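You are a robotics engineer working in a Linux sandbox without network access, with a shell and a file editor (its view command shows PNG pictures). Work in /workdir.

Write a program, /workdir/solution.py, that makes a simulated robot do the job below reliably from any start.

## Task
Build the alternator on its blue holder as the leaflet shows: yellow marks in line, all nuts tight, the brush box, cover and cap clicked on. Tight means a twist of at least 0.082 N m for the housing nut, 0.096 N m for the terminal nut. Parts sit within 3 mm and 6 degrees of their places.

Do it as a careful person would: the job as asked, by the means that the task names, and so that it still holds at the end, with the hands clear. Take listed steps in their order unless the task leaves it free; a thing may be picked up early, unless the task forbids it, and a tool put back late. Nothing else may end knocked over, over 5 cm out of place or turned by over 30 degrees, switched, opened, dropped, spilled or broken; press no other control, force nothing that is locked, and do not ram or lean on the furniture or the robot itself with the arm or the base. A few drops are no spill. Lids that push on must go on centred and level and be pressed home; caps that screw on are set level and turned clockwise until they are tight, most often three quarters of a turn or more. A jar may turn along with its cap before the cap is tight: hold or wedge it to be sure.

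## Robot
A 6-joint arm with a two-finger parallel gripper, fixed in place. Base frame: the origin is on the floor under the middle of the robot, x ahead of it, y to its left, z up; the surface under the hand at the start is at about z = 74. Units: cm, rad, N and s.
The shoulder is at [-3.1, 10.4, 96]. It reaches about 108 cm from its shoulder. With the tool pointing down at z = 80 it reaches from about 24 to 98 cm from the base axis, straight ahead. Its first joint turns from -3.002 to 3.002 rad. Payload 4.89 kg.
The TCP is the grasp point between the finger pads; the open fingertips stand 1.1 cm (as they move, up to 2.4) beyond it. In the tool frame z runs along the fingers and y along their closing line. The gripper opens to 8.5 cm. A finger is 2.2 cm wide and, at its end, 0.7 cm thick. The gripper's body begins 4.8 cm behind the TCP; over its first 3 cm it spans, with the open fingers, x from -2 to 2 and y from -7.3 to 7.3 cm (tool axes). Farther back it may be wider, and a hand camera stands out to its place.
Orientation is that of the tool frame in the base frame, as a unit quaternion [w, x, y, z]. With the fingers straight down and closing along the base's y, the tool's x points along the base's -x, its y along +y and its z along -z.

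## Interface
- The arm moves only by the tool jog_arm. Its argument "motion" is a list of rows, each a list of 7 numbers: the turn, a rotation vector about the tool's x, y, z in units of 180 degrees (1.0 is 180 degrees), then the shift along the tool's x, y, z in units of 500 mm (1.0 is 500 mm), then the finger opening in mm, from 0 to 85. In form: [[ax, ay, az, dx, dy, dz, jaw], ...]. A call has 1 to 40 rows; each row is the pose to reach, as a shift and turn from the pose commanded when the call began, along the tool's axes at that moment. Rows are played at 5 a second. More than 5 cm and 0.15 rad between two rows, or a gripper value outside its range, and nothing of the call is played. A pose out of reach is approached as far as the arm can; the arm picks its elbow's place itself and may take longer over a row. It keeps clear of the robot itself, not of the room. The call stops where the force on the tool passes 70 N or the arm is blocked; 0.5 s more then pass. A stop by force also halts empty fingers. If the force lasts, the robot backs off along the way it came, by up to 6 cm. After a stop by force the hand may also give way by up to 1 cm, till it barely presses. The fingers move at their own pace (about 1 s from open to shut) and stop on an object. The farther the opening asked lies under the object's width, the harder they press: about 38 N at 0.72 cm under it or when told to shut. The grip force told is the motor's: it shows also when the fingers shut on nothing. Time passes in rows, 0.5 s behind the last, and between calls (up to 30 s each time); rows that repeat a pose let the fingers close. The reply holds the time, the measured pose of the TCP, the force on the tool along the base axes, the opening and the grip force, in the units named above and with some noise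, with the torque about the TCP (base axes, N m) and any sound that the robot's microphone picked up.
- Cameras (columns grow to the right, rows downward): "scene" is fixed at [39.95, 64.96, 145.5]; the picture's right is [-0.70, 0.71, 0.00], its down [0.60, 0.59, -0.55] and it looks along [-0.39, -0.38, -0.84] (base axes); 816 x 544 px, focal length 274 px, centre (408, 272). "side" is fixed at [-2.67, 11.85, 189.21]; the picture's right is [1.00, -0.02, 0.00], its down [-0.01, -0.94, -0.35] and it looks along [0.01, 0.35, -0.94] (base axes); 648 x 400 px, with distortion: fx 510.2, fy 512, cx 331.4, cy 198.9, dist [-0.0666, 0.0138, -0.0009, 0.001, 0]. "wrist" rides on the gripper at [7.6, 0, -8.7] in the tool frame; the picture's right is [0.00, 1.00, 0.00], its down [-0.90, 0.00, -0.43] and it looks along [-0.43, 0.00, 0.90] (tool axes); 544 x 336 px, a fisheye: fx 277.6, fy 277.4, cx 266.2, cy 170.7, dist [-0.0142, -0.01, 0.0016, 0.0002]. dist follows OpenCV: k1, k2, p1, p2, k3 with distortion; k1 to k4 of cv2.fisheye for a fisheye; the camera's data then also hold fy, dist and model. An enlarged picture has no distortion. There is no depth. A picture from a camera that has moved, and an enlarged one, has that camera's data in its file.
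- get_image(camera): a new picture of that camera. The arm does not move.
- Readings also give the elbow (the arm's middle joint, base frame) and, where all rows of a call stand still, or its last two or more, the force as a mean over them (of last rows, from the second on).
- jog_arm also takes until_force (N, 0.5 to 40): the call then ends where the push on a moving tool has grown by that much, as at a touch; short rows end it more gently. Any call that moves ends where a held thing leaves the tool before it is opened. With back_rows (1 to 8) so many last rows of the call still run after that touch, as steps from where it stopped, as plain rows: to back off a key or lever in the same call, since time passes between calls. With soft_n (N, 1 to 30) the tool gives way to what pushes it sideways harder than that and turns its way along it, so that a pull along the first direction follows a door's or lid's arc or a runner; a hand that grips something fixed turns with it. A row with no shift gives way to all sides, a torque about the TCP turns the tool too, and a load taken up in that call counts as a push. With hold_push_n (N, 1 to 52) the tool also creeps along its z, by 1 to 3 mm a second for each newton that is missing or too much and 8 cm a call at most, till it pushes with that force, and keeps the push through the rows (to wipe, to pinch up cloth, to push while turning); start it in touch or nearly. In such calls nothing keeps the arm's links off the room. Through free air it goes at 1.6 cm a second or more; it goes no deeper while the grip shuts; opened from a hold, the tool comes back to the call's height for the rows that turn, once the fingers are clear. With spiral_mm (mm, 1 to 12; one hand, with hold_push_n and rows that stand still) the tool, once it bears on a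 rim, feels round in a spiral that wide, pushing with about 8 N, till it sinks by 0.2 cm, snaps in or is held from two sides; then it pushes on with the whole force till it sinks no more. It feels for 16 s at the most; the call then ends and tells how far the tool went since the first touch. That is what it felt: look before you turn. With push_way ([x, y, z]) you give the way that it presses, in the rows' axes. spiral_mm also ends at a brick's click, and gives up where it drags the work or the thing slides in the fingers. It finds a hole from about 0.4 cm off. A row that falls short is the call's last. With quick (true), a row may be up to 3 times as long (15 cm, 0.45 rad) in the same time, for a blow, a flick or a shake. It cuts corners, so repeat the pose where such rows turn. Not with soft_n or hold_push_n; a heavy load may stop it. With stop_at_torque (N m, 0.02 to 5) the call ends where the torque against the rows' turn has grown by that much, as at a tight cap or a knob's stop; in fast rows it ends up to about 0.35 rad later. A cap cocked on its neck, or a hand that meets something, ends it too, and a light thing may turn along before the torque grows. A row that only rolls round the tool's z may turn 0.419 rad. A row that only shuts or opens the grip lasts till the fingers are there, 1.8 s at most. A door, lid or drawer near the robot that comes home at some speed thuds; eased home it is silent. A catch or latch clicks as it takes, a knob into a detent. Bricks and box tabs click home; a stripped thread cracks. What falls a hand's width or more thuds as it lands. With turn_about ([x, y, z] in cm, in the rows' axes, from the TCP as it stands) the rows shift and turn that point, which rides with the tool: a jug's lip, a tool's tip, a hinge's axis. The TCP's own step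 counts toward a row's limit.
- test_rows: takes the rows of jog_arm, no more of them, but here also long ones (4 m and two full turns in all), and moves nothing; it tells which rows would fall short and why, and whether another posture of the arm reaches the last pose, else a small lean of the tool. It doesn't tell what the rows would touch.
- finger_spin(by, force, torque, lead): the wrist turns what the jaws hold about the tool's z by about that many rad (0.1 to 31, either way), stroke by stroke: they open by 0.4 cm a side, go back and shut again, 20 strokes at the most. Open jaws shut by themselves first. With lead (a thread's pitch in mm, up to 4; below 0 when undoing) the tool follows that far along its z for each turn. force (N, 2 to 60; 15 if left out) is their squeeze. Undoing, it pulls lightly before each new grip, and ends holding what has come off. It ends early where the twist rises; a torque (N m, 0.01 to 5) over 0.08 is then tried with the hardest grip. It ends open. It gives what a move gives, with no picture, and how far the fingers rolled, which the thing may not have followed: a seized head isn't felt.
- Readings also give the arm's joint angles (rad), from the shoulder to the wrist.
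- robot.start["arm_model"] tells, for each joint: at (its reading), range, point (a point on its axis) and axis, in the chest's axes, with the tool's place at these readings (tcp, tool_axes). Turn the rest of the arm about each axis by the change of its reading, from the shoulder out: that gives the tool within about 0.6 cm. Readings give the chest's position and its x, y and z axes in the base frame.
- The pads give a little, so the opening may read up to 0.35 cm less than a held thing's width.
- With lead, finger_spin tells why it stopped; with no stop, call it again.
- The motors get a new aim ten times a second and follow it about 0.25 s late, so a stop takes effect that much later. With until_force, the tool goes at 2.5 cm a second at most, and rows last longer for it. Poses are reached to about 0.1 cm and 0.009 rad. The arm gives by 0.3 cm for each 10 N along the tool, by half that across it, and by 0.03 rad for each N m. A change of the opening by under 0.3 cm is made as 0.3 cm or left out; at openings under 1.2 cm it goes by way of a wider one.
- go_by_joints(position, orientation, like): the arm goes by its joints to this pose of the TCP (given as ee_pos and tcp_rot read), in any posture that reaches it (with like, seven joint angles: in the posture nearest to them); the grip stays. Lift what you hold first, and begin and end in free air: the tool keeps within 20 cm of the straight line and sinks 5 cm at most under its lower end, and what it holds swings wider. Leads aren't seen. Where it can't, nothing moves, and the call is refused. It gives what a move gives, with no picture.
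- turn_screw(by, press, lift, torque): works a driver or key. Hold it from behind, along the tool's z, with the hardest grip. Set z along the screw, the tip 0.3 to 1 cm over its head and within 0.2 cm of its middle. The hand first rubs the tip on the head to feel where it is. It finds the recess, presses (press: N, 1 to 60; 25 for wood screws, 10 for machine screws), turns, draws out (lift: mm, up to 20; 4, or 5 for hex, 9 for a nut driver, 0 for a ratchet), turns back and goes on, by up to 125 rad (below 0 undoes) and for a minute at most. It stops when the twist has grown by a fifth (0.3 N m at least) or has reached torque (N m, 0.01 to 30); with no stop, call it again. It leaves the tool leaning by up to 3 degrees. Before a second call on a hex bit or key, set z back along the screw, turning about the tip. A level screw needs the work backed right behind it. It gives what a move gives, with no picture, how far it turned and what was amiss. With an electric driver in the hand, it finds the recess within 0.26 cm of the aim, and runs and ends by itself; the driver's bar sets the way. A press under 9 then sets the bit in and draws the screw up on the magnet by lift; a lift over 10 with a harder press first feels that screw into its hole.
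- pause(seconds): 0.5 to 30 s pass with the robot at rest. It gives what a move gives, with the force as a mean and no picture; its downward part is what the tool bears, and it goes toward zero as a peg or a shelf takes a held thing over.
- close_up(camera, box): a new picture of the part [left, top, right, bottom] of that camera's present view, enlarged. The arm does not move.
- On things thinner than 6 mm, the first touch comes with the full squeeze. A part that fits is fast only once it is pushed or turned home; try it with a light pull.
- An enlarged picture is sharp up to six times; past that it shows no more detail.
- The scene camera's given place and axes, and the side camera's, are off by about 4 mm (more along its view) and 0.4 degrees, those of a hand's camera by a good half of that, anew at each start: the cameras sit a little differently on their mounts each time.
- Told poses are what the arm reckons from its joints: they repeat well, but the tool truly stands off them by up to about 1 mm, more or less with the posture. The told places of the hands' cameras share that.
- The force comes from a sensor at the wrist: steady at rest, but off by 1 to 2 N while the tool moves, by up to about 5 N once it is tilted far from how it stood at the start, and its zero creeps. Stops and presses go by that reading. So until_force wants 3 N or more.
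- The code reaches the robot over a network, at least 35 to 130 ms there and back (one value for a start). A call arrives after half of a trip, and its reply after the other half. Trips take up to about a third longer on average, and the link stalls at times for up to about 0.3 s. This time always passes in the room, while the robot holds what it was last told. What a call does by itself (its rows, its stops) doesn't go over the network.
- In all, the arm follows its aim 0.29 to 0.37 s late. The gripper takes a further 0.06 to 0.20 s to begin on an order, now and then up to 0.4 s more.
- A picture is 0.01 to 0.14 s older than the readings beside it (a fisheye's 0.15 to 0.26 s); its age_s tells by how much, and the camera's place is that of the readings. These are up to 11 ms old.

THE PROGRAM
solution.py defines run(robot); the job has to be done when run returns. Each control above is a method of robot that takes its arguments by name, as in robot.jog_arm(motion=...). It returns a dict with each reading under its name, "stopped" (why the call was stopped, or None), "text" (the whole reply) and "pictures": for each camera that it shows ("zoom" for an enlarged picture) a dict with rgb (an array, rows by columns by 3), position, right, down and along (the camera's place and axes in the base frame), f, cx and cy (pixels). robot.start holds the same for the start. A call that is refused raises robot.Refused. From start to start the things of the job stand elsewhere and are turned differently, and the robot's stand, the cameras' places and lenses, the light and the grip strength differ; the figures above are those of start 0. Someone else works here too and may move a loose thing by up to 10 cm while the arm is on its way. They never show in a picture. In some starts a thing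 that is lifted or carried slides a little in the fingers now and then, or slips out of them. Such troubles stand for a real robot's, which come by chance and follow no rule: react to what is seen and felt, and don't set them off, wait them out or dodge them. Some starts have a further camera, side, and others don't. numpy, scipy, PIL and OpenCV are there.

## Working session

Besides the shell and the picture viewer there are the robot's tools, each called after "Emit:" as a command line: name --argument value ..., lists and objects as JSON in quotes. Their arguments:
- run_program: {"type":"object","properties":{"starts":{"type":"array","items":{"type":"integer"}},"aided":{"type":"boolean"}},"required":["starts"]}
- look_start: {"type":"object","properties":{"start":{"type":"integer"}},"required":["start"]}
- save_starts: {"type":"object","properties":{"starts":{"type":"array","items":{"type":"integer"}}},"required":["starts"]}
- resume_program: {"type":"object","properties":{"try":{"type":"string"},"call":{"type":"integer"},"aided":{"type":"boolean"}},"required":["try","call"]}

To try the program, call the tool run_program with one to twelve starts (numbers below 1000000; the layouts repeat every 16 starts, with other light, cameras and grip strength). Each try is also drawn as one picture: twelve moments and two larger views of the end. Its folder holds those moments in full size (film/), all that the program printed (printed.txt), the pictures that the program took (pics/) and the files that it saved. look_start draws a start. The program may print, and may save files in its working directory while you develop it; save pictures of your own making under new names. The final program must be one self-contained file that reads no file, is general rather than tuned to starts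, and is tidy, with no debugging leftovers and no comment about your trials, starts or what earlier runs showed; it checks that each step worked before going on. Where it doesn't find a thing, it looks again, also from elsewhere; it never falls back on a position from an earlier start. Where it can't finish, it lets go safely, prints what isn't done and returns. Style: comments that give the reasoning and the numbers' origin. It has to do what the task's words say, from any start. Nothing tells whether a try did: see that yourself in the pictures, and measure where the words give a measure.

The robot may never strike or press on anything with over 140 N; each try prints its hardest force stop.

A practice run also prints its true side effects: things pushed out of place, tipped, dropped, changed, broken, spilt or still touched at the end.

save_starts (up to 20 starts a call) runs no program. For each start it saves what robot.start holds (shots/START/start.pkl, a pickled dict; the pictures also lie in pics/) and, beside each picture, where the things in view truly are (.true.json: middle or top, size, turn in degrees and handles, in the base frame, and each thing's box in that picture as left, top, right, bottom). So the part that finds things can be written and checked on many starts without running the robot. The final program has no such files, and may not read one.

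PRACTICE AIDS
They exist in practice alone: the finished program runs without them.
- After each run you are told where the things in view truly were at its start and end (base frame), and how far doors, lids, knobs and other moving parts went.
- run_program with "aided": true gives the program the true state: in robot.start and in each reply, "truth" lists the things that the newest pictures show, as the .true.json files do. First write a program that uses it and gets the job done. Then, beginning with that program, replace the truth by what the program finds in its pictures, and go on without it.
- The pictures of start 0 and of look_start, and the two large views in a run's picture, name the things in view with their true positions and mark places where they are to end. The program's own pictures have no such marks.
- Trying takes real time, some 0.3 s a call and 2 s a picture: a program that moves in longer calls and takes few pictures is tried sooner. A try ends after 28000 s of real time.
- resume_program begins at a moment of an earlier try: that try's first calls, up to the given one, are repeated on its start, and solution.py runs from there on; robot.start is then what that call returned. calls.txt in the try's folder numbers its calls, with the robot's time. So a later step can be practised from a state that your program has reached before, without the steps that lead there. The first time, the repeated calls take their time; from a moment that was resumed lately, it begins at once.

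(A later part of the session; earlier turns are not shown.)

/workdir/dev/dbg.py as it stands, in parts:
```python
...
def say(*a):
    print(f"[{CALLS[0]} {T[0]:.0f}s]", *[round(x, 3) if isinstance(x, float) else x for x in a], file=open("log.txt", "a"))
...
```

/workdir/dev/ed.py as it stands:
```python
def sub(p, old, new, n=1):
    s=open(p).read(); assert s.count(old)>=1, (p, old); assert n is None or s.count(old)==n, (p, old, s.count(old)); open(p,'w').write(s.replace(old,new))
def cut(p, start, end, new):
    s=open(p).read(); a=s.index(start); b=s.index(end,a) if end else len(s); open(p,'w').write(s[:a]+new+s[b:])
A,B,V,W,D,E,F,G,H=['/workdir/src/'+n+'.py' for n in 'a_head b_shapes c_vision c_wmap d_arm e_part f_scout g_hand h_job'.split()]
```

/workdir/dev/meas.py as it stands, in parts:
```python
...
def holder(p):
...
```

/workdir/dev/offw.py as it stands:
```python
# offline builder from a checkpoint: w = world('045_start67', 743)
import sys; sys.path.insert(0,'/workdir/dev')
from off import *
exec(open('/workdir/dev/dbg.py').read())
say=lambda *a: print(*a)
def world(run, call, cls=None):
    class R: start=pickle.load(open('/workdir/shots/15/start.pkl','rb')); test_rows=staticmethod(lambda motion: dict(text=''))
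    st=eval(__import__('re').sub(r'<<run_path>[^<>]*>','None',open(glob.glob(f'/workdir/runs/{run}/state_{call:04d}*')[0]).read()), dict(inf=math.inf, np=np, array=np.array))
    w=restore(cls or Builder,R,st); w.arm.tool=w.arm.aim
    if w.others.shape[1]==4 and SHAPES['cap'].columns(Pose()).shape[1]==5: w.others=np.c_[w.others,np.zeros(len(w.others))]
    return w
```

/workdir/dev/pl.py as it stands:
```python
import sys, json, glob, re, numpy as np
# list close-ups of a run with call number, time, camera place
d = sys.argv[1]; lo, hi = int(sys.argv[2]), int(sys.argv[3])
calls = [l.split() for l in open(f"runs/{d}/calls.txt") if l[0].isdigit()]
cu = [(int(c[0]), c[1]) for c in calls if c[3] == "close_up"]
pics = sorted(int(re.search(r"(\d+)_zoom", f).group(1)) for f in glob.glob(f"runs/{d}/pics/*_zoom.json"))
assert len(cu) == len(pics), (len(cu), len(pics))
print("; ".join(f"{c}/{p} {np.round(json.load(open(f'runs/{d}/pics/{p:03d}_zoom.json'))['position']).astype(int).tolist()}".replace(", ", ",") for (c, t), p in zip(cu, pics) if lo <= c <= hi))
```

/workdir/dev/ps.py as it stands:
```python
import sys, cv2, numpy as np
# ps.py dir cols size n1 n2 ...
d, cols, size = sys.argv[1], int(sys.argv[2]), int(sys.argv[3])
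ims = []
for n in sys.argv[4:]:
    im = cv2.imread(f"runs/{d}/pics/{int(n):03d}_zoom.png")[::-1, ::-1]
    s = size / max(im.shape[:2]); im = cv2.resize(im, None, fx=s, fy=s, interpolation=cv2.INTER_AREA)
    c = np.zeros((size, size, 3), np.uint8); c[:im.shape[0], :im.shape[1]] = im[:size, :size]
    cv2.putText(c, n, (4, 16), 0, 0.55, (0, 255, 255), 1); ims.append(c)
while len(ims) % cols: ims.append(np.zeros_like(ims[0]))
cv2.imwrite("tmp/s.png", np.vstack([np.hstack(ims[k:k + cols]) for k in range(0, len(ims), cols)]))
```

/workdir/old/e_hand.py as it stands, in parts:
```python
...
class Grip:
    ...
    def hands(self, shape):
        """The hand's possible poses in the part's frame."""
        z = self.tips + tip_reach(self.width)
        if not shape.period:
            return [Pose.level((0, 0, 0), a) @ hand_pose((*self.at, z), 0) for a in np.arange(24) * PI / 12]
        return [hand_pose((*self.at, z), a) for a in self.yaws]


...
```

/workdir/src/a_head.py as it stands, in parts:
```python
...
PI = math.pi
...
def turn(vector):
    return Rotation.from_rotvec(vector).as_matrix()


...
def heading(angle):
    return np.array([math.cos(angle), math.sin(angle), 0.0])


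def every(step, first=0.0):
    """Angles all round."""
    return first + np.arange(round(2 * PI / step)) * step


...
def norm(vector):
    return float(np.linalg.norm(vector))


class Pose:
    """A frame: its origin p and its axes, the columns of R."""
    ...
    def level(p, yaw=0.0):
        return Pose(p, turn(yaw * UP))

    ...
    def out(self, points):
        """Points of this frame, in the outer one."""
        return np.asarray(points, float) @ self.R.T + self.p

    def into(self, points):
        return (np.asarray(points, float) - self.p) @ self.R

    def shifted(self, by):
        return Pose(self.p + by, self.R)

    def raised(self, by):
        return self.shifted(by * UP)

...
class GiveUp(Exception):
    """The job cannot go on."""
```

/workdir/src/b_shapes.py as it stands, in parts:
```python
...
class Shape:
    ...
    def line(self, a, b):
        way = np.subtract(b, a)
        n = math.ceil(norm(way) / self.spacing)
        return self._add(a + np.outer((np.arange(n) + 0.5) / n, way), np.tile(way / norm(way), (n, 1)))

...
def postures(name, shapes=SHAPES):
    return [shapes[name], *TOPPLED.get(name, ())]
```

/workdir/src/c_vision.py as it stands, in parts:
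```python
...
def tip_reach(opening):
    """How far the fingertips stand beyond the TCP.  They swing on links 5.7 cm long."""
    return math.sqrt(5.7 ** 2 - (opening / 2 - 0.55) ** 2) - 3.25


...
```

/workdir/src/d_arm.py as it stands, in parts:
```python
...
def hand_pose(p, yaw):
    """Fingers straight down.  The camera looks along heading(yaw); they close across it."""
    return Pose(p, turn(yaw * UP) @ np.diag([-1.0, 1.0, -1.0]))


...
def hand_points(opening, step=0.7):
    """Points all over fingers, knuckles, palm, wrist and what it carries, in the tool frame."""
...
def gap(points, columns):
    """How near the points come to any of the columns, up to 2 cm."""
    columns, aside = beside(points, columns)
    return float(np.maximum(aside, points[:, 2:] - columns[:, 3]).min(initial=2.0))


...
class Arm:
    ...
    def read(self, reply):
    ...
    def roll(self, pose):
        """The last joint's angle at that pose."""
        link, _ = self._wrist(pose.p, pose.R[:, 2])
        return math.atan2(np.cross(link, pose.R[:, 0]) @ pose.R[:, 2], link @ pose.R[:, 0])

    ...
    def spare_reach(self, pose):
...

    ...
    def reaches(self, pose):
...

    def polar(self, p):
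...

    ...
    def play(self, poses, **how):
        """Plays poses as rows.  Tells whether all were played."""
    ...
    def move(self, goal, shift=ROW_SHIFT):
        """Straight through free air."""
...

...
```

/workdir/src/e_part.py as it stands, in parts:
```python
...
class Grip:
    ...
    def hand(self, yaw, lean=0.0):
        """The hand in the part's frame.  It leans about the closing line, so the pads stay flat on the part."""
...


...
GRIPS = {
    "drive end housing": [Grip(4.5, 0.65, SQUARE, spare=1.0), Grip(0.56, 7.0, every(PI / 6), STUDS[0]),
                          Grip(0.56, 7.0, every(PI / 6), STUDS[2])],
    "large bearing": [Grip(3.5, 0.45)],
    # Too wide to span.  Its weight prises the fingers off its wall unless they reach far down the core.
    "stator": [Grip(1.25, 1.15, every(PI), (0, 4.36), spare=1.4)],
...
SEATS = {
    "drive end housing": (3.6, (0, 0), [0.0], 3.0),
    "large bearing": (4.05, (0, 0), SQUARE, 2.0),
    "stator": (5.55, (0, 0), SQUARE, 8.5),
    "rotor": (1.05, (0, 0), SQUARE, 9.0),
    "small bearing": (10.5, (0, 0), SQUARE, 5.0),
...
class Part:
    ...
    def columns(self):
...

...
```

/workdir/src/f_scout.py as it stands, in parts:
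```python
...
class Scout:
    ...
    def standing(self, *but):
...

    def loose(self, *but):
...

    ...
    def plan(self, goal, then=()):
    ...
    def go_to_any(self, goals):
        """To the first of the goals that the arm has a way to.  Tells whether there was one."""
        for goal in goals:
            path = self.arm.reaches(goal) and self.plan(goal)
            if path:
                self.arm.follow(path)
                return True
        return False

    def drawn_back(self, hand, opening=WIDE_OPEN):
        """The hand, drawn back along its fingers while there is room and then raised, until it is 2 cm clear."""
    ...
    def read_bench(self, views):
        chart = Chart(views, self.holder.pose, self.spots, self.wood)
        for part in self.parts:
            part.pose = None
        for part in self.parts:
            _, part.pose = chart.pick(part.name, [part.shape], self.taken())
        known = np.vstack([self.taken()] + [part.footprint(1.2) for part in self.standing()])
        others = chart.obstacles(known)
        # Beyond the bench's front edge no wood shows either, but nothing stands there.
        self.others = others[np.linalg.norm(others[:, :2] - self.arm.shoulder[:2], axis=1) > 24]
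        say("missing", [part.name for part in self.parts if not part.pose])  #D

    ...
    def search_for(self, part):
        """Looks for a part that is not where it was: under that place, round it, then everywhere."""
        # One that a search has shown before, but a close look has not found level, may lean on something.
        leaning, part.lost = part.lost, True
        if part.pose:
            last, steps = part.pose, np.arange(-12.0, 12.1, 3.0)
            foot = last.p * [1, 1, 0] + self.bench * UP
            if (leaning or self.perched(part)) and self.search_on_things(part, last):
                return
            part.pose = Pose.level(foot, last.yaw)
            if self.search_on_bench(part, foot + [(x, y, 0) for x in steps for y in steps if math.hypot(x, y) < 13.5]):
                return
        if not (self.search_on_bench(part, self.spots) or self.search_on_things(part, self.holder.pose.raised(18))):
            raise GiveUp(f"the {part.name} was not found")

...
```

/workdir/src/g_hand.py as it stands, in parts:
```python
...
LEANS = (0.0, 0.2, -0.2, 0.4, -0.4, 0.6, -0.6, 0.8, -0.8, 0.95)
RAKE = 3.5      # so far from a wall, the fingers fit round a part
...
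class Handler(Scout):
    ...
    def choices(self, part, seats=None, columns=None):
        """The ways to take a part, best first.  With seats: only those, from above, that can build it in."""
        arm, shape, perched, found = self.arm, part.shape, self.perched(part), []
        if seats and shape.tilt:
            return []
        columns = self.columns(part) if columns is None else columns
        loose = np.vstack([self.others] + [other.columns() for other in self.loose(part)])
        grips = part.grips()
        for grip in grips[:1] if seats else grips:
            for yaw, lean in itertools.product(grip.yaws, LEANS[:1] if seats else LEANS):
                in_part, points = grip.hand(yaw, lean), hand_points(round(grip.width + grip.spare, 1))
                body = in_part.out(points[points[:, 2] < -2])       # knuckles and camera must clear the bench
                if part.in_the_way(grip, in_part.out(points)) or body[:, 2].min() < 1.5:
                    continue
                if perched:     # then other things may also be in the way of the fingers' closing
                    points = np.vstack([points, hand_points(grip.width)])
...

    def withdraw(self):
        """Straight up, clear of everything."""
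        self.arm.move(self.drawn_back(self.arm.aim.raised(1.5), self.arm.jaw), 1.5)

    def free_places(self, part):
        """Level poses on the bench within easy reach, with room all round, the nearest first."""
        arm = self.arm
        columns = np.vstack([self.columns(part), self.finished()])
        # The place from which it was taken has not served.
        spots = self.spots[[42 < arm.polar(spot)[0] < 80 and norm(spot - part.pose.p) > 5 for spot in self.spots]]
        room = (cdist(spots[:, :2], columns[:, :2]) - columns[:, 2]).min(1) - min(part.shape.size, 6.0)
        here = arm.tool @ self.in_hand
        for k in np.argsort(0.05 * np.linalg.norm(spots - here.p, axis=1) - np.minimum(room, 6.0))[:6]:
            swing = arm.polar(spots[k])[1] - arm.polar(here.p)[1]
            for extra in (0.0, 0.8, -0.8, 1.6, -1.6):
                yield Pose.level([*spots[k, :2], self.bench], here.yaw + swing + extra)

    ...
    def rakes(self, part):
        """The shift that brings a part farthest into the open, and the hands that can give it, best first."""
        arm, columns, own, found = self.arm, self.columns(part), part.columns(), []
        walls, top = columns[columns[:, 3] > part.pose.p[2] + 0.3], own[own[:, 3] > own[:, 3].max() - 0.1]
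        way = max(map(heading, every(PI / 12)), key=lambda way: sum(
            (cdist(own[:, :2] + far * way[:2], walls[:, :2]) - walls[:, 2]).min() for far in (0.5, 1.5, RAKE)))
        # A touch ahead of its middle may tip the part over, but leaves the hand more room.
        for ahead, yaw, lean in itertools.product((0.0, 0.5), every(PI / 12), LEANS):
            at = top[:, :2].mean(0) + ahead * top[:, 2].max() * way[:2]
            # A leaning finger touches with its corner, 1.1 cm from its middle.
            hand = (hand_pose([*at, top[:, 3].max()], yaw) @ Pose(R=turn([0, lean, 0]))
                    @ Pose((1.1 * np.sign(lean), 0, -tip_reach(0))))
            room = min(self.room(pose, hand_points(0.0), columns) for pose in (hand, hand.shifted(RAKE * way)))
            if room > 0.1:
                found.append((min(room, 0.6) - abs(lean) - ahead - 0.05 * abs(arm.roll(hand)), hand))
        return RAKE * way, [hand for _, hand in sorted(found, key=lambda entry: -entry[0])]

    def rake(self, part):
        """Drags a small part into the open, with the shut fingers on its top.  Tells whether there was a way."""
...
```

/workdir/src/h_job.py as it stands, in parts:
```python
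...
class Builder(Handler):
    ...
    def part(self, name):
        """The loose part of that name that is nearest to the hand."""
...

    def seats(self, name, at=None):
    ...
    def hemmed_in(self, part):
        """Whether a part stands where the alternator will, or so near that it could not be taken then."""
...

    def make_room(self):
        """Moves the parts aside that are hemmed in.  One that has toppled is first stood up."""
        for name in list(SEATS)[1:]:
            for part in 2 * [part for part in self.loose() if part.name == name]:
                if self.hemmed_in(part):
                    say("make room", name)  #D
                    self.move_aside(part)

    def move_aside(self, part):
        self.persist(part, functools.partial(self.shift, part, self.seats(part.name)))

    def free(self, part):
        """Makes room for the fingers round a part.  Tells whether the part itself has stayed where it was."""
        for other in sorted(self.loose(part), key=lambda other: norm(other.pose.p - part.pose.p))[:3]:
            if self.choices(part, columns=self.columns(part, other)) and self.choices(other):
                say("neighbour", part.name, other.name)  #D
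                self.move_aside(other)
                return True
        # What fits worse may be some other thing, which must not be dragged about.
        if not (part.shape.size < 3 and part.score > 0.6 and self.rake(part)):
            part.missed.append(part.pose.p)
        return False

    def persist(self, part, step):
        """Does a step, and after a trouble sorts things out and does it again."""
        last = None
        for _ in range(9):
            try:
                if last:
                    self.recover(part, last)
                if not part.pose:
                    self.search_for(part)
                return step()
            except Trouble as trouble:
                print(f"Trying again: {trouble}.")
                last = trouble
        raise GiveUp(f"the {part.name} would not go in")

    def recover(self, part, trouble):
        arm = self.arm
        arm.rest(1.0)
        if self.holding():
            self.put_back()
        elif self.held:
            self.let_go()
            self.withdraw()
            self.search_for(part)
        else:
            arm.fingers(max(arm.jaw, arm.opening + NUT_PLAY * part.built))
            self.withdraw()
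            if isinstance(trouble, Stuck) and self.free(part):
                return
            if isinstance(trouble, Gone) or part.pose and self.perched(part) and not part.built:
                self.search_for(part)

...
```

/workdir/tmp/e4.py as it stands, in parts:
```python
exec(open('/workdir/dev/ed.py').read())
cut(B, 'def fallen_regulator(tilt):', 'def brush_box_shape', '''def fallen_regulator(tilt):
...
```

View /workdir/runs/051_start148/film.png

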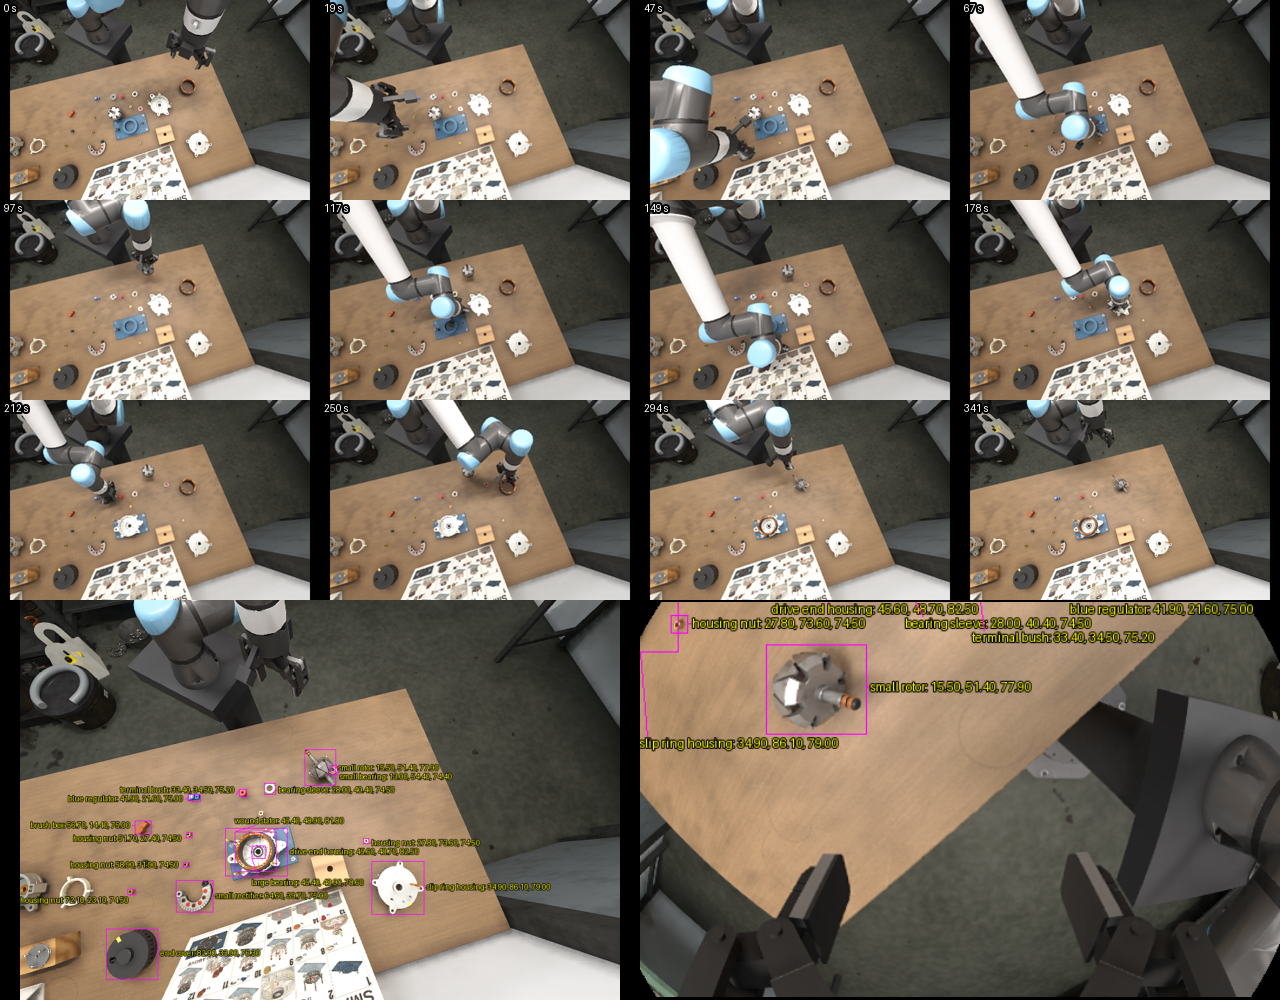

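View /workdir/runs/051_start145/film.png

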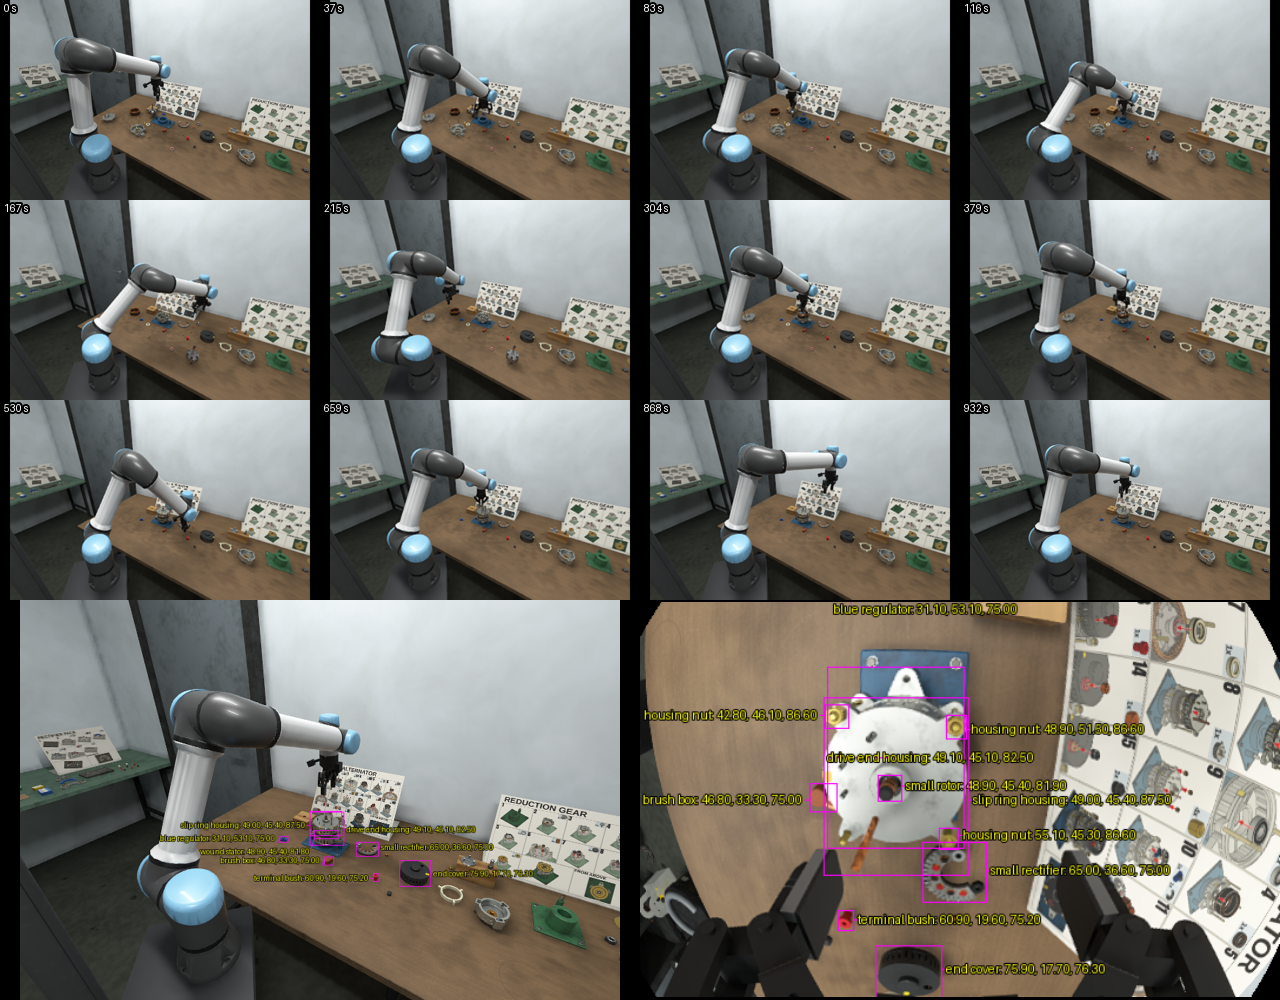

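```bash
cd /workdir && cat > tmp/o3.py <<'EOF'
import sys; sys.path.insert(0,'/workdir/dev')
exec(open('/workdir/dev/offw.py').read())
import matplotlib
EOF
cat > tmp/o3.py <<'EOF'
import sys; sys.path.insert(0,'/workdir/dev')
exec(open('/workdir/dev/offw.py').read())
def W(run):
    f=glob.glob(f'/workdir/runs/{run}/state_*survey*')[0]
    return world(run, int(f.split('/')[-1].split('_')[1]))
def draw(w,name,extra=()):
    im=np.full((700,1000,3),255,np.uint8); P=lambda p:(int(500+w.holder.pose.into([*p[:2],74])[0]*9),int(350-w.holder.pose.into([*p[:2],74])[1]*9))
    for x,y,r,t in w.others: h=min(255,int((t-74)*9)); cv2.circle(im,P([x,y]),int(r*9),(255-h,200-h*200//255,h),-1)
    for p in w.standing():
        for x,y,r,t in p.columns(): cv2.circle(im,P([x,y]),int(r*9),(0,150,0),1)
    for p in extra: cv2.circle(im,P(p),6,(0,0,0),-1)
    cv2.circle(im,P(w.arm.shoulder),int(93*9),(0,0,0),1)
    cv2.imwrite(name,im)
if __name__=="__main__":
    w=W('052_start149')
    print([p.name for p in w.parts if not p.pose], [(p.name,w.hemmed_in(p)) for p in w.loose() if w.hemmed_in(p)])
    draw(w,'/workdir/tmp/a.png')
    w.part('rotor').pose=Pose.level([4.2,79.1,w.bench],0)
    for p in w.loose():
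        if p.name=='housing nut': print(p.pose.p,len(w.choices(p,w.seats(p.name))),len(w.choices(p)))
    seat=w.seats('housing nut')[0]; g=GRIPS['housing nut'][0]; hand=seat@g.hand(g.yaws[0])
    print(w.arm.reaches(hand), w.arm.roll(hand), gap(hand.out(hand_points(2.2)), w.others))
    w=W('052_start145'); p=min(w.loose(),key=lambda p:norm(p.pose.p-[89.8,18.7,74])); print(p.name,p.pose.p,w.arm.polar(p.pose.p),len(w.choices(p)))
    for shape in postures(p.name):
        p.shape=shape; p.pose=Pose.level([92.1,17.8,w.bench],math.radians(159)); print(shape.tilt,len(w.choices(p)),len(w.rakes(p)[1]))
    draw(w,'/workdir/tmp/b.png',[p.pose.p])
    cv2.imwrite('/workdir/tmp/s.png',np.vstack([cv2.imread('/workdir/tmp/a.png'),cv2.imread('/workdir/tmp/b.png')]))
EOF
python3 tmp/o3.py 2>&1 | cut -c1-300; python3 dev/pl.py 051_start145 340 506
```

```text
[] [('rotor', np.True_), ('housing nut', True), ('housing nut', True), ('housing nut', True), ('housing nut', True)]
[62.716 54.416 73.99 ] 0 14
[64.788 50.798 73.98 ] 0 26
[53.382 31.403 73.965] 0 90
[51.888 40.76  73.986] 0 83
True -2.6499999999999995 0.47589054041711076
housing nut [89.776 18.799 73.977] (85.85917366341408, 0.22073799145905176) 10
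0.0 0 0
1.5707963267948966 0 0
341/384 [68,34,85]; 346/389 [56,53,101]; 348/391 [56,53,100]; 370/415 [57,45,101]; 373/418 [51,50,101]; 378/424 [75,27,93]; 391/437 [76,28,93]; 404/450 [78,25,93]; 410/457 [79,8,117]; 411/458 [79,8,117]; 413/460 [69,13,117]; 414/461 [69,13,117]; 418/465 [80,25,98]; 422/469 [83,26,104]; 426/473 [85,18,111]; 430/477 [88,19,115]; 436/483 [79,8,117]; 437/484 [79,8,117]; 439/486 [69,13,117]; 440/487 [69,13,117]; 442/489 [56,30,117]; 443/490 [56,30,117]; 445/493 [78,23,117]; 446/494 [78,23,117]; 449/497 [49,-15,117]; 450/498 [49,-15,117]; 453/501 [51,8,117]; 454/502 [51,8,117]; 457/505 [77,16,117]; 458/506 [77,16,117]; 460/508 [73,30,117]; 461/509 [73,30,117]; 463/511 [51,30,117]; 464/512 [51,30,117]; 466/514 [50,46,117]; 467/515 [50,46,117]; 469/517 [40,43,117]; 470/518 [40,43,117]; 472/520 [38,66,117]; 473/521 [38,66,117]; 475/523 [2,58,117]; 476/524 [2,58,117]; 478/526 [25,73,117]; 479/527 [25,73,117]; 481/529 [41,57,117]; 482/530 [41,57,117]; 484/532 [40,47,117]; 485/533 [40,47,117]; 487/536 [60,39,117]; 488/537 [60,39,117]; 490/539 [78,23,117]; 491/540 [78,23,117]; 494/543 [46,49,105]; 497/546 [51,41,105]; 500/550 [51,47,101]; 503/553 [45,54,101]
```

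View /workdir/tmp/s.png

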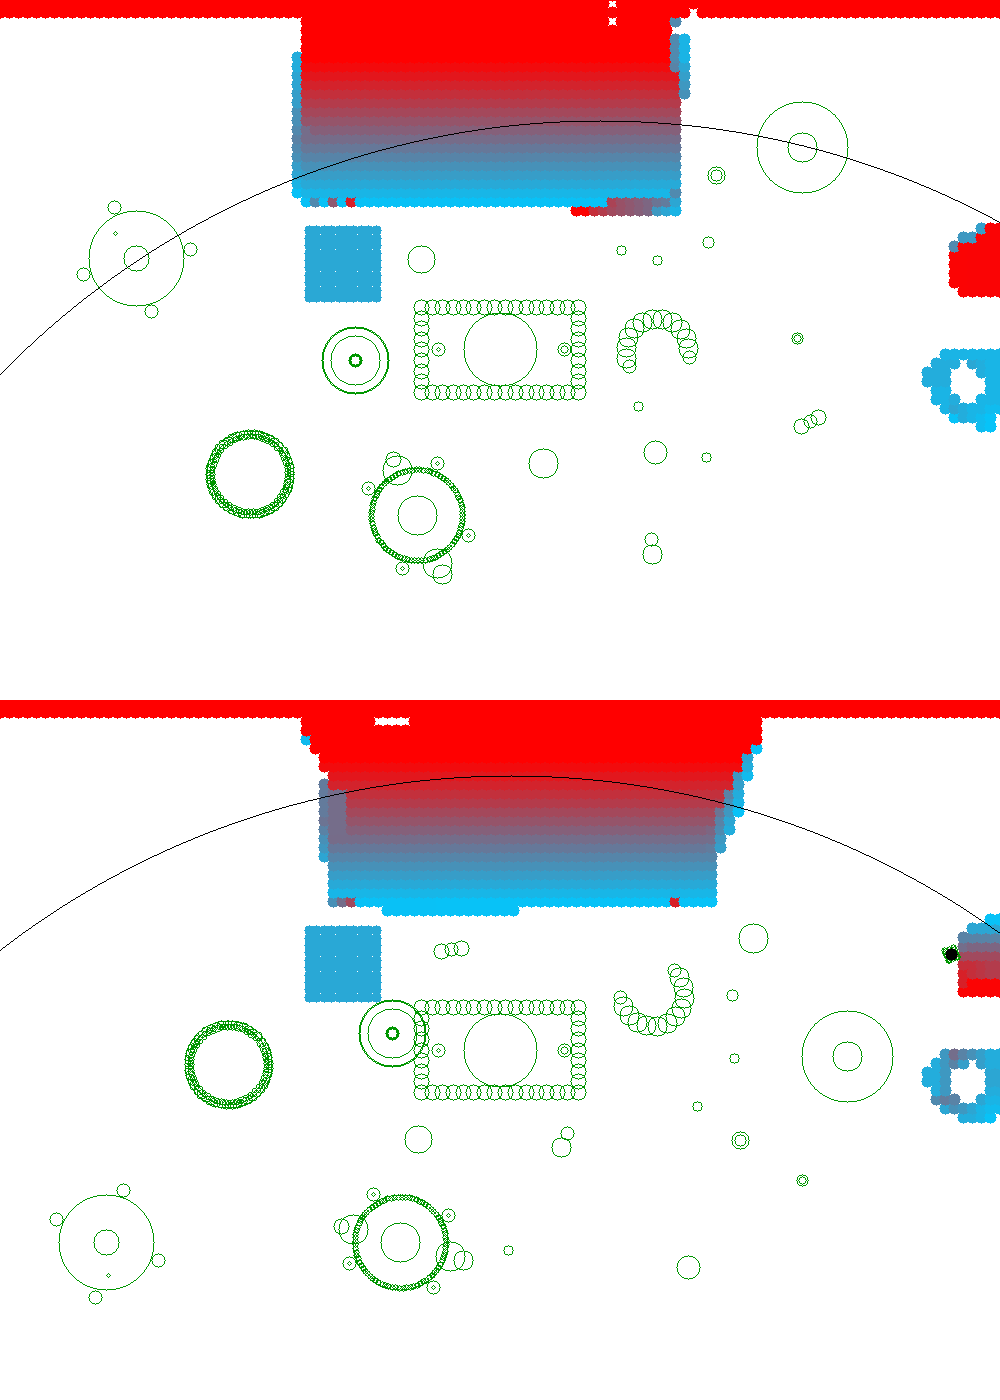

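```bash
cd /workdir && sed -n '/^class Chart/,$p' src/c_wmap.py; python3 dev/ps.py 051_start145 3 420 424 450 457 465 469 473
```

```text
class Chart:
    """Views from several places, laid over one another in the holder's frame."""

    CELL = 0.2

    def __init__(self, views, frame, spots, wood):
        self.views, self.frame = views, frame
        self.colours = [colour_maps(view, wood) for view in views]
        self.bare = [cv2.erode(cv2.medianBlur(np.ascontiguousarray(colours[..., WOOD]), 5), np.ones((7, 7)))
                     for colours in self.colours]
        spots = frame.into(spots)
        self.low, self.high = np.round(spots.min(0)) - 12, np.round(spots.max(0)) + 12
        self.planes = {}
        self.tops = self.carve()
        # The leaflet, with its pictures of parts, and the wall are all that is both tall and wide.
        tall = cv2.morphologyEx((self.tops > 25).astype(np.uint8), cv2.MORPH_OPEN, np.ones((3, 3)))
        _, labels, stats, _ = cv2.connectedComponentsWithStats(tall)
        self.walls = (tall > 0) & (stats[labels, cv2.CC_STAT_AREA] > 150)
        self.from_walls = cv2.resize(cv2.distanceTransform((~self.walls).astype(np.uint8), cv2.DIST_L2, 5),
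                                     self.grid(0.0, self.CELL).shape[1::-1])

    def grid(self, z, cell):
        x, y = np.meshgrid(*(np.arange(a + cell / 2, b, cell) for a, b in zip(self.low[:2], self.high[:2])))
        return self.frame.out(np.dstack([x, y, np.full(x.shape, z)]))

    def plane(self, z):
        """The mean colours at a height, and where any of the views shows bare bench through it."""
        if z not in self.planes:
            points = self.grid(z, self.CELL)
            total, weights, empty = np.zeros((*points.shape[:2], 8), np.float32), 0.01, 0
            for view, colours, bare in zip(self.views, self.colours, self.bare):
                way = view.camera.p - points
                weight = np.float32(view.shows(points) * way[..., 2] ** 2 / (way ** 2).sum(2))
                total += weight[..., None] * np.dstack([view.sample(colours[..., k:k + 4], points) for k in (0, 4)])
                weights += weight
                empty = np.maximum(empty, view.sample(bare, points) * (weight > 0))
            self.planes[z] = np.uint8(total / weights[..., None]), empty
        return [image / np.float32(255) for image in self.planes[z]]

    def inside(self, circles, cell):
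        """The cells of the grid that lie in any of the circles (x, y, radius)."""
        mask = np.zeros(self.grid(0.0, cell).shape[:2], np.uint8)
        for x, y, radius in circles:
            middle = (self.frame.into([x, y, self.frame.p[2]]) - self.low)[:2] / cell - 0.5
            cv2.circle(mask, [int(v) for v in 16 * middle], int(16 * radius / cell), 1, -1, shift=4)
        return mask

    def ring_mean(self, image, inner, outer):
        steps = np.arange(-round(outer / self.CELL), round(outer / self.CELL) + 1) * self.CELL
        r = np.hypot(*np.meshgrid(steps, steps))
        ring = ((r >= inner) & (r <= outer)).astype(np.float32)
        return cv2.filter2D(image.astype(np.float32), -1, ring / ring.sum(), borderType=cv2.BORDER_CONSTANT)

    def likely_places(self, looks, taken):
        """The places whose colours suit a part's looks best, outside the taken circles (x, y, radius)."""
        z, clear, rings = looks
        colours, empty = self.plane(z)
        points = self.grid(0.0, self.CELL)
        known = self.inside(taken, self.CELL)
        # A part stands by itself, and no view sees the bench through its face.
        around = self.ring_mean(np.maximum(np.maximum(empty, known), 0.5 * (self.from_walls < 1.5)), clear, clear + 0.8)
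        score = (self.from_walls > 0.6 * clear) * (1 - known) * ramp(around, *((0.2, 0.5) if clear > 4 else (0.6, 0.9)))
        score *= ramp(self.ring_mean(1 - empty, *rings[0][1:3]), 0.2, 0.7 * rings[0][3] + 0.2)
        for colour, inner, outer, share in rings:
            mean = self.ring_mean(colours[..., colour] * (1 - known * (z < 5)), inner, outer)
            score *= ramp(mean, 0, share) * (0.95 + 0.05 * mean)
        while score.max() > 0.1:
            best = np.unravel_index(score.argmax(), score.shape)
            yield float(score[best]), points[best]
            score[np.linalg.norm(points - points[best], axis=2) < max(2.0, rings[0][2])] = 0

    def pick(self, name, shapes, taken):
        """The best of a part's shapes and its pose, by colours and outline together; or no pose."""
        best, choice = 0.15, (shapes[0], None)
        for shape in shapes:
            looks = (TOPPLED_LOOKS if shape.tilt else LOOKS)[name]
            # The grey floor along the bench's edge yields many false places for the grey parts.
            for colours, place in itertools.islice(self.likely_places(looks, taken), 40):
                if colours > best:
                    outline, pose = self.check(shape, place)
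                    LOG.append((name, shape.tilt, colours, outline, place.copy()))  #D
                    # From afar a part looks much the same upside down, but it seldom lies so.
                    merit = colours * outline * (0.75 if shape.tilt == PI else 1.0)
                    if outline > 0.45 and merit > best:
                        best, choice = merit, (shape, pose)
        return choice

    def check(self, shape, place):
        """Fits an outline near a place, in the best views of it."""
        points = place + shape.points
        views = [view for view in self.views if view.shows(points).mean() > 0.85]
        views = sorted(views, key=lambda view: norm((view.camera.p - place)[:2]))[:3]
        if not views:
            return 0.0, None
        reach = 0.6 + 0.2 * np.abs(shape.points[:, :2]).max()
        poses = [fit(shape, pose, views[:1], shape.on_bench) for pose in search(shape, views[0], place, reach, 2)]
        # The views disagree by a few mm until the camera is calibrated, so each fits on its own.
        scores = [np.mean([support(shape, fit(shape, pose, [view], shape.on_bench, (0.3, 0.15, 0.08)), view)
                           for view in views]) for pose in poses]
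        return max(scores), poses[int(np.argmax(scores))]

    def carve(self):
        """How high things stand on each square cm: all room is free through which bare wood shows."""
        layers = [self.grid(z, 1.0) for z in np.arange(0.5, 28.0)]
        free, shown = np.zeros(np.shape(layers)[:3], bool), False
        for view, bare in zip(self.views, self.bare):
            for k, layer in enumerate(layers):
                free[k] |= view.shows(layer) & (view.sample(bare, layer) > 0.8 * 255)
            shown |= view.shows(layers[0], 12)
        shown = cv2.erode(shown.astype(np.uint8), np.ones((5, 5)))
        tops = (np.cumprod(~free, axis=0).sum(0) * shown).astype(np.uint8)
        # Brown pictures on the leaflet pass for wood and cut slits into it; those are filled.
        return np.where(tops > 0, cv2.morphologyEx(tops, cv2.MORPH_CLOSE, np.ones((5, 5))), 0)

    def block(self):
        """The columns of the wooden block for the rotor, if it shows.  Carving makes it thrice as tall as it is."""
        feet, bulk = self.grid(0.0, 1.0), cv2.blur(((self.tops > 3) & ~self.walls).astype(np.float32), (9, 9))
        for _ in range(8):
            place = feet[np.unravel_index(bulk.argmax(), bulk.shape)]
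            score, pose = self.check(SHAPES["block"], place)
            if score > 0.8:
                say("block", self.frame.into(pose.p), score)  #D
                return SHAPES["block"].columns(pose)
            bulk[np.linalg.norm(feet - place, axis=2) < 5] = 0
        return np.zeros((0, 4))

    def obstacles(self, known):
        """Columns for all that stands outside the known circles.  Mere fringes of those are dropped."""
        block = self.block()
        rest = (self.tops > 0) * (1 - self.inside(np.vstack([known, block[:, :3] + [0, 0, 1.2]]), 1.0))
        rest = (rest > 0) & (cv2.dilate(cv2.erode(rest, np.ones((2, 2))), np.ones((3, 3))) > 0)
        feet, tops = self.grid(0.0, 1.0), self.tops.astype(float)
        # No wood shows above the leaflet, so its slope is added here: it leans back by 30 degrees.
        y = self.frame.into(feet)[..., 1]
        behind = self.walls & (y > 0)
        if behind.any():
            fronts = np.where(behind, y, np.inf).min(0)[behind.any(0)]
            slope = 1.0 + 1.73 * np.maximum(y - np.percentile(fronts, 20), 0)
            near = (cv2.dilate(behind.astype(np.uint8), np.ones((1, 13))) > 0) & (slope > 1)
            tops = np.where(behind, slope, np.where(near, np.minimum(tops, slope), tops))
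        return np.vstack([block, np.c_[feet[rest][:, :2], np.full(rest.sum(), 0.7), (feet[..., 2] + tops)[rest]]])
```

View /workdir/tmp/s.png

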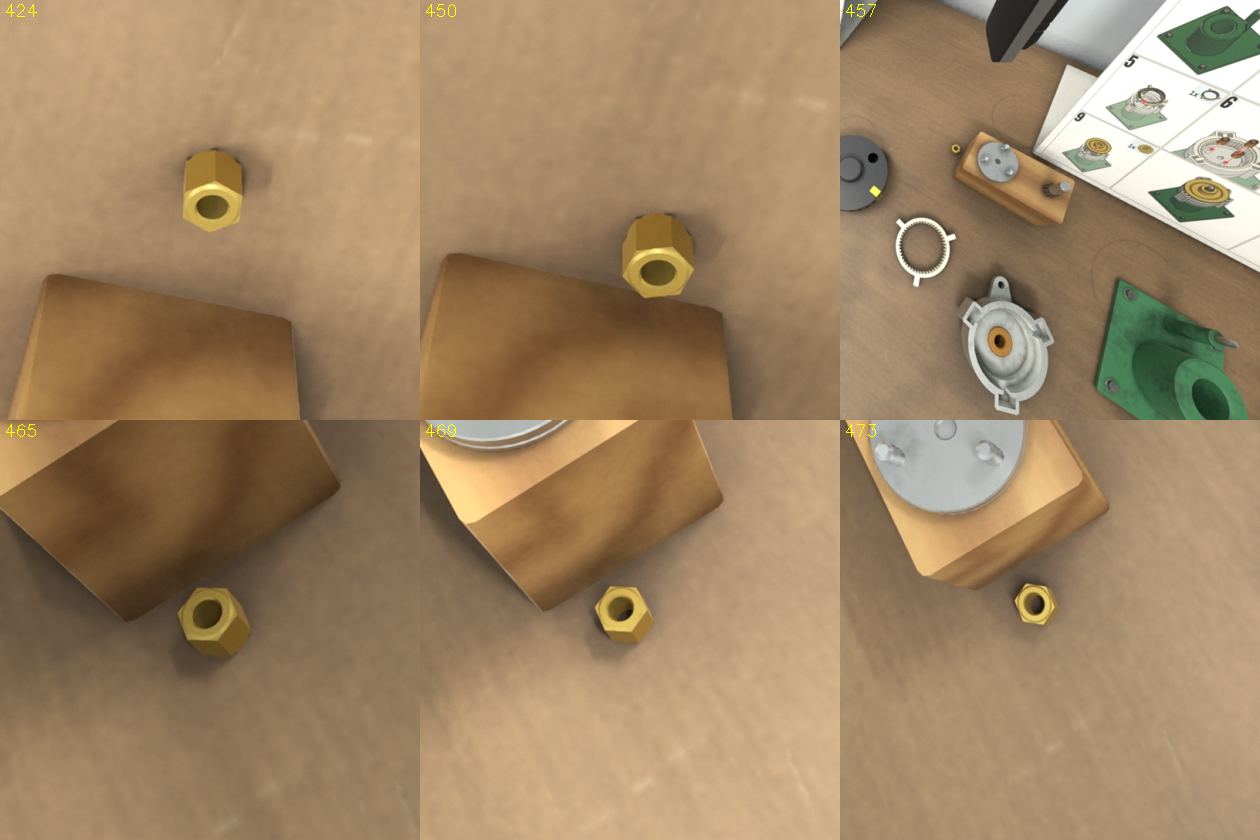

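```bash
cd /workdir && python3 - <<'EOF'
exec(open('dev/ed.py').read())
# A: the leaflet's edges
sub(W,'''            near = (cv2.dilate(behind.astype(np.uint8), np.ones((1, 13))) > 0) & (slope > 1)
''','''            near = cv2.dilate(behind.astype(np.uint8), np.ones((7, 13))) > 0      # its edges show in some views only
''')
# B: seats
sub(G,'''        loose = np.vstack([self.others] + [other.columns() for other in self.loose(part)])
''','''        loose = np.vstack([np.zeros((0, 4))] + [other.columns() for other in self.loose(part)])
''')
# C
sub(F,'''        """To the first of the goals that the arm has a way to.  Tells whether there was one."""
        for goal in goals:
            path = self.arm.reaches(goal) and self.plan(goal)
''','''        """To the first of the goals that the arm has a way to, and can rise from.  Tells whether there was one."""
        for goal in goals:
            path = self.arm.reaches(goal) and self.plan(goal, then=[goal.raised(1.5)])
''')
cut(G,'    def withdraw(self):','    def free_places','''    def withdraw(self):
        """Straight up, clear of everything.  At either end of the arm's reach, also towards the middle of it."""
        arm = self.arm
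        if not arm.play(arm.line(arm.aim, self.drawn_back(arm.aim.raised(1.5), arm.jaw), 1.5)):
            r, bearing = arm.polar(arm.aim.p)
            way = math.copysign(6.0, 60 - r) * heading(bearing) if arm.short else 0
            say("withdraw short", arm.short, arm.stopped, r)  #D
            arm.move(self.drawn_back(arm.aim.shifted(way), arm.jaw), 1.5)

''')
# D
cut(G,'        # A touch ahead of its middle','        return RAKE * way','''        # A touch ahead of its middle may tip the part over, but leaves the hand more room.
        for ahead, yaw, lean, axis in itertools.product((0.0, 0.6), every(PI / 8), LEANS, np.eye(3)[:2]):
            at = top[:, :2].mean(0) + ahead * top[:, 2].max() * way[:2]
            hand = hand_pose([*at, top[:, 3].max()], yaw) @ Pose(R=turn(lean * axis))
            # Leaning fingers touch with the low edge of their ends, which are 2.2 by 1.4 cm together.
            hand = hand @ Pose([*(1.1, 0.7) * np.sign(hand.R[2, :2].round(3)), -tip_reach(0)])
            room = self.room(hand, hand_points(0.0), columns)
            # Columns are drawn a little wide, and the hand will feel its way.
            if room > -0.3 and self.room(hand.shifted(RAKE * way), hand_points(0.0), columns) > 0.1:
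                found.append((3 * min(room, 0.5) - abs(lean) - ahead - 0.05 * abs(arm.roll(hand)), hand))
''')
# E
cut(H,'    def make_room(','    def persist(','''    def make_room(self):
        """Moves the parts aside that are hemmed in.  One that has toppled is first stood up."""
        for name in list(SEATS)[1:]:
            for part in 2 * [part for part in self.loose() if part.name == name]:
                try:
                    if part.pose and self.hemmed_in(part):
                        say("make room", name)  #D
                        self.move_aside(part)
                except GiveUp as reason:
                    if self.held:
                        raise
                    print(f"Left till later, as {reason}.")     # by its turn, fewer parts stand round it
                    part.missed, part.bumped = [], []

    def move_aside(self, part):
        self.persist(part, functools.partial(self.shift, part, self.seats(part.name)))

    def uncover(self, part):
        """Moves a loose neighbour away, if that gives the fingers room round a part.  Tells whether it did."""
        near = [other for other in self.loose(part) if norm(other.pose.p - part.pose.p) < 15]
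        for other in sorted(near, key=lambda other: norm(other.pose.p - part.pose.p))[:3]:
            if self.choices(part, columns=self.columns(part, other)) and self.choices(other):
                say("neighbour", part.name, other.name)  #D
                self.move_aside(other)
                return True
        return False

''')
cut(H,'            if isinstance(trouble, Stuck) and self.free(part):','            if isinstance(trouble, Gone) or','''            if isinstance(trouble, Gone) and not self.choices(part) and self.uncover(part):
                return
            # What fits worse than this may be some other thing, which must not be dragged about.
            if isinstance(trouble, Stuck) and not (part.shape.size < 3 and part.score > 0.6 and self.rake(part)):
                part.missed.append(part.pose.p)
''')
sub(F,'''            raise GiveUp(f"the {part.name} was not found")''','''            part.pose = None
            raise GiveUp(f"the {part.name} was not found")''')
EOF
cat > tmp/o4.py <<'EOF'
exec(open('/workdir/tmp/o3.py').read().split('if __name__')[0])
import time
w=W('052_start145'); p=min(w.loose(),key=lambda p:norm(p.pose.p-[89.8,18.7,74]))
p.pose=Pose.level([92.1,17.8,w.bench],math.radians(159)); t=time.time(); way,hands=w.rakes(p); print(len(w.choices(p)),way,len(hands),time.time()-t)
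for h in hands[:6]: print(h.R[2].round(2), round(w.room(h,hand_points(0.0),w.columns(p)),2), round(w.arm.roll(h),2), round(w.arm.spare_reach(h),1))
w=W('052_start149'); print([(p.name,w.hemmed_in(p)) for p in w.loose() if w.hemmed_in(p)])
EOF
python3 tmp/o4.py 2>&1 | cut -c1-200; grep -n "def shifted" -A3 src/a_head.py; sed -n '/def recover/,/def put_back/p' src/h_job.py
```

```text
0 [-2.475  2.475  0.   ] 11 0.8371217250823975
[ 0.   -0.81 -0.58] 0.17 -0.78 10.9
[ 0.   -0.72 -0.7 ] -0.0 -0.72 11.0
[ 0.    0.72 -0.7 ] -0.0 2.42 11.0
[ 0.   -0.81 -0.58] -0.19 -0.78 10.7
[ 0.   -0.81 -0.58] -0.0 -1.21 15.8
[ 0.   -0.56 -0.83] -0.2 -0.69 10.1
[('rotor', np.True_), ('housing nut', True), ('housing nut', True)]
74:    def shifted(self, by):
75-        return Pose(self.p + by, self.R)
76-
77-    def raised(self, by):
    def recover(self, part, trouble):
        arm = self.arm
        arm.rest(1.0)
        if self.holding():
            self.put_back()
        elif self.held:
            self.let_go()
            self.withdraw()
            self.search_for(part)
        else:
            arm.fingers(max(arm.jaw, arm.opening + NUT_PLAY * part.built))
            self.withdraw()
            if isinstance(trouble, Gone) and not self.choices(part) and self.uncover(part):
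                return
            # What fits worse than this may be some other thing, which must not be dragged about.
            if isinstance(trouble, Stuck) and not (part.shape.size < 3 and part.score > 0.6 and self.rake(part)):
                part.missed.append(part.pose.p)
            if isinstance(trouble, Gone) or part.pose and self.perched(part) and not part.built:
                self.search_for(part)

    def put_back(self):
```

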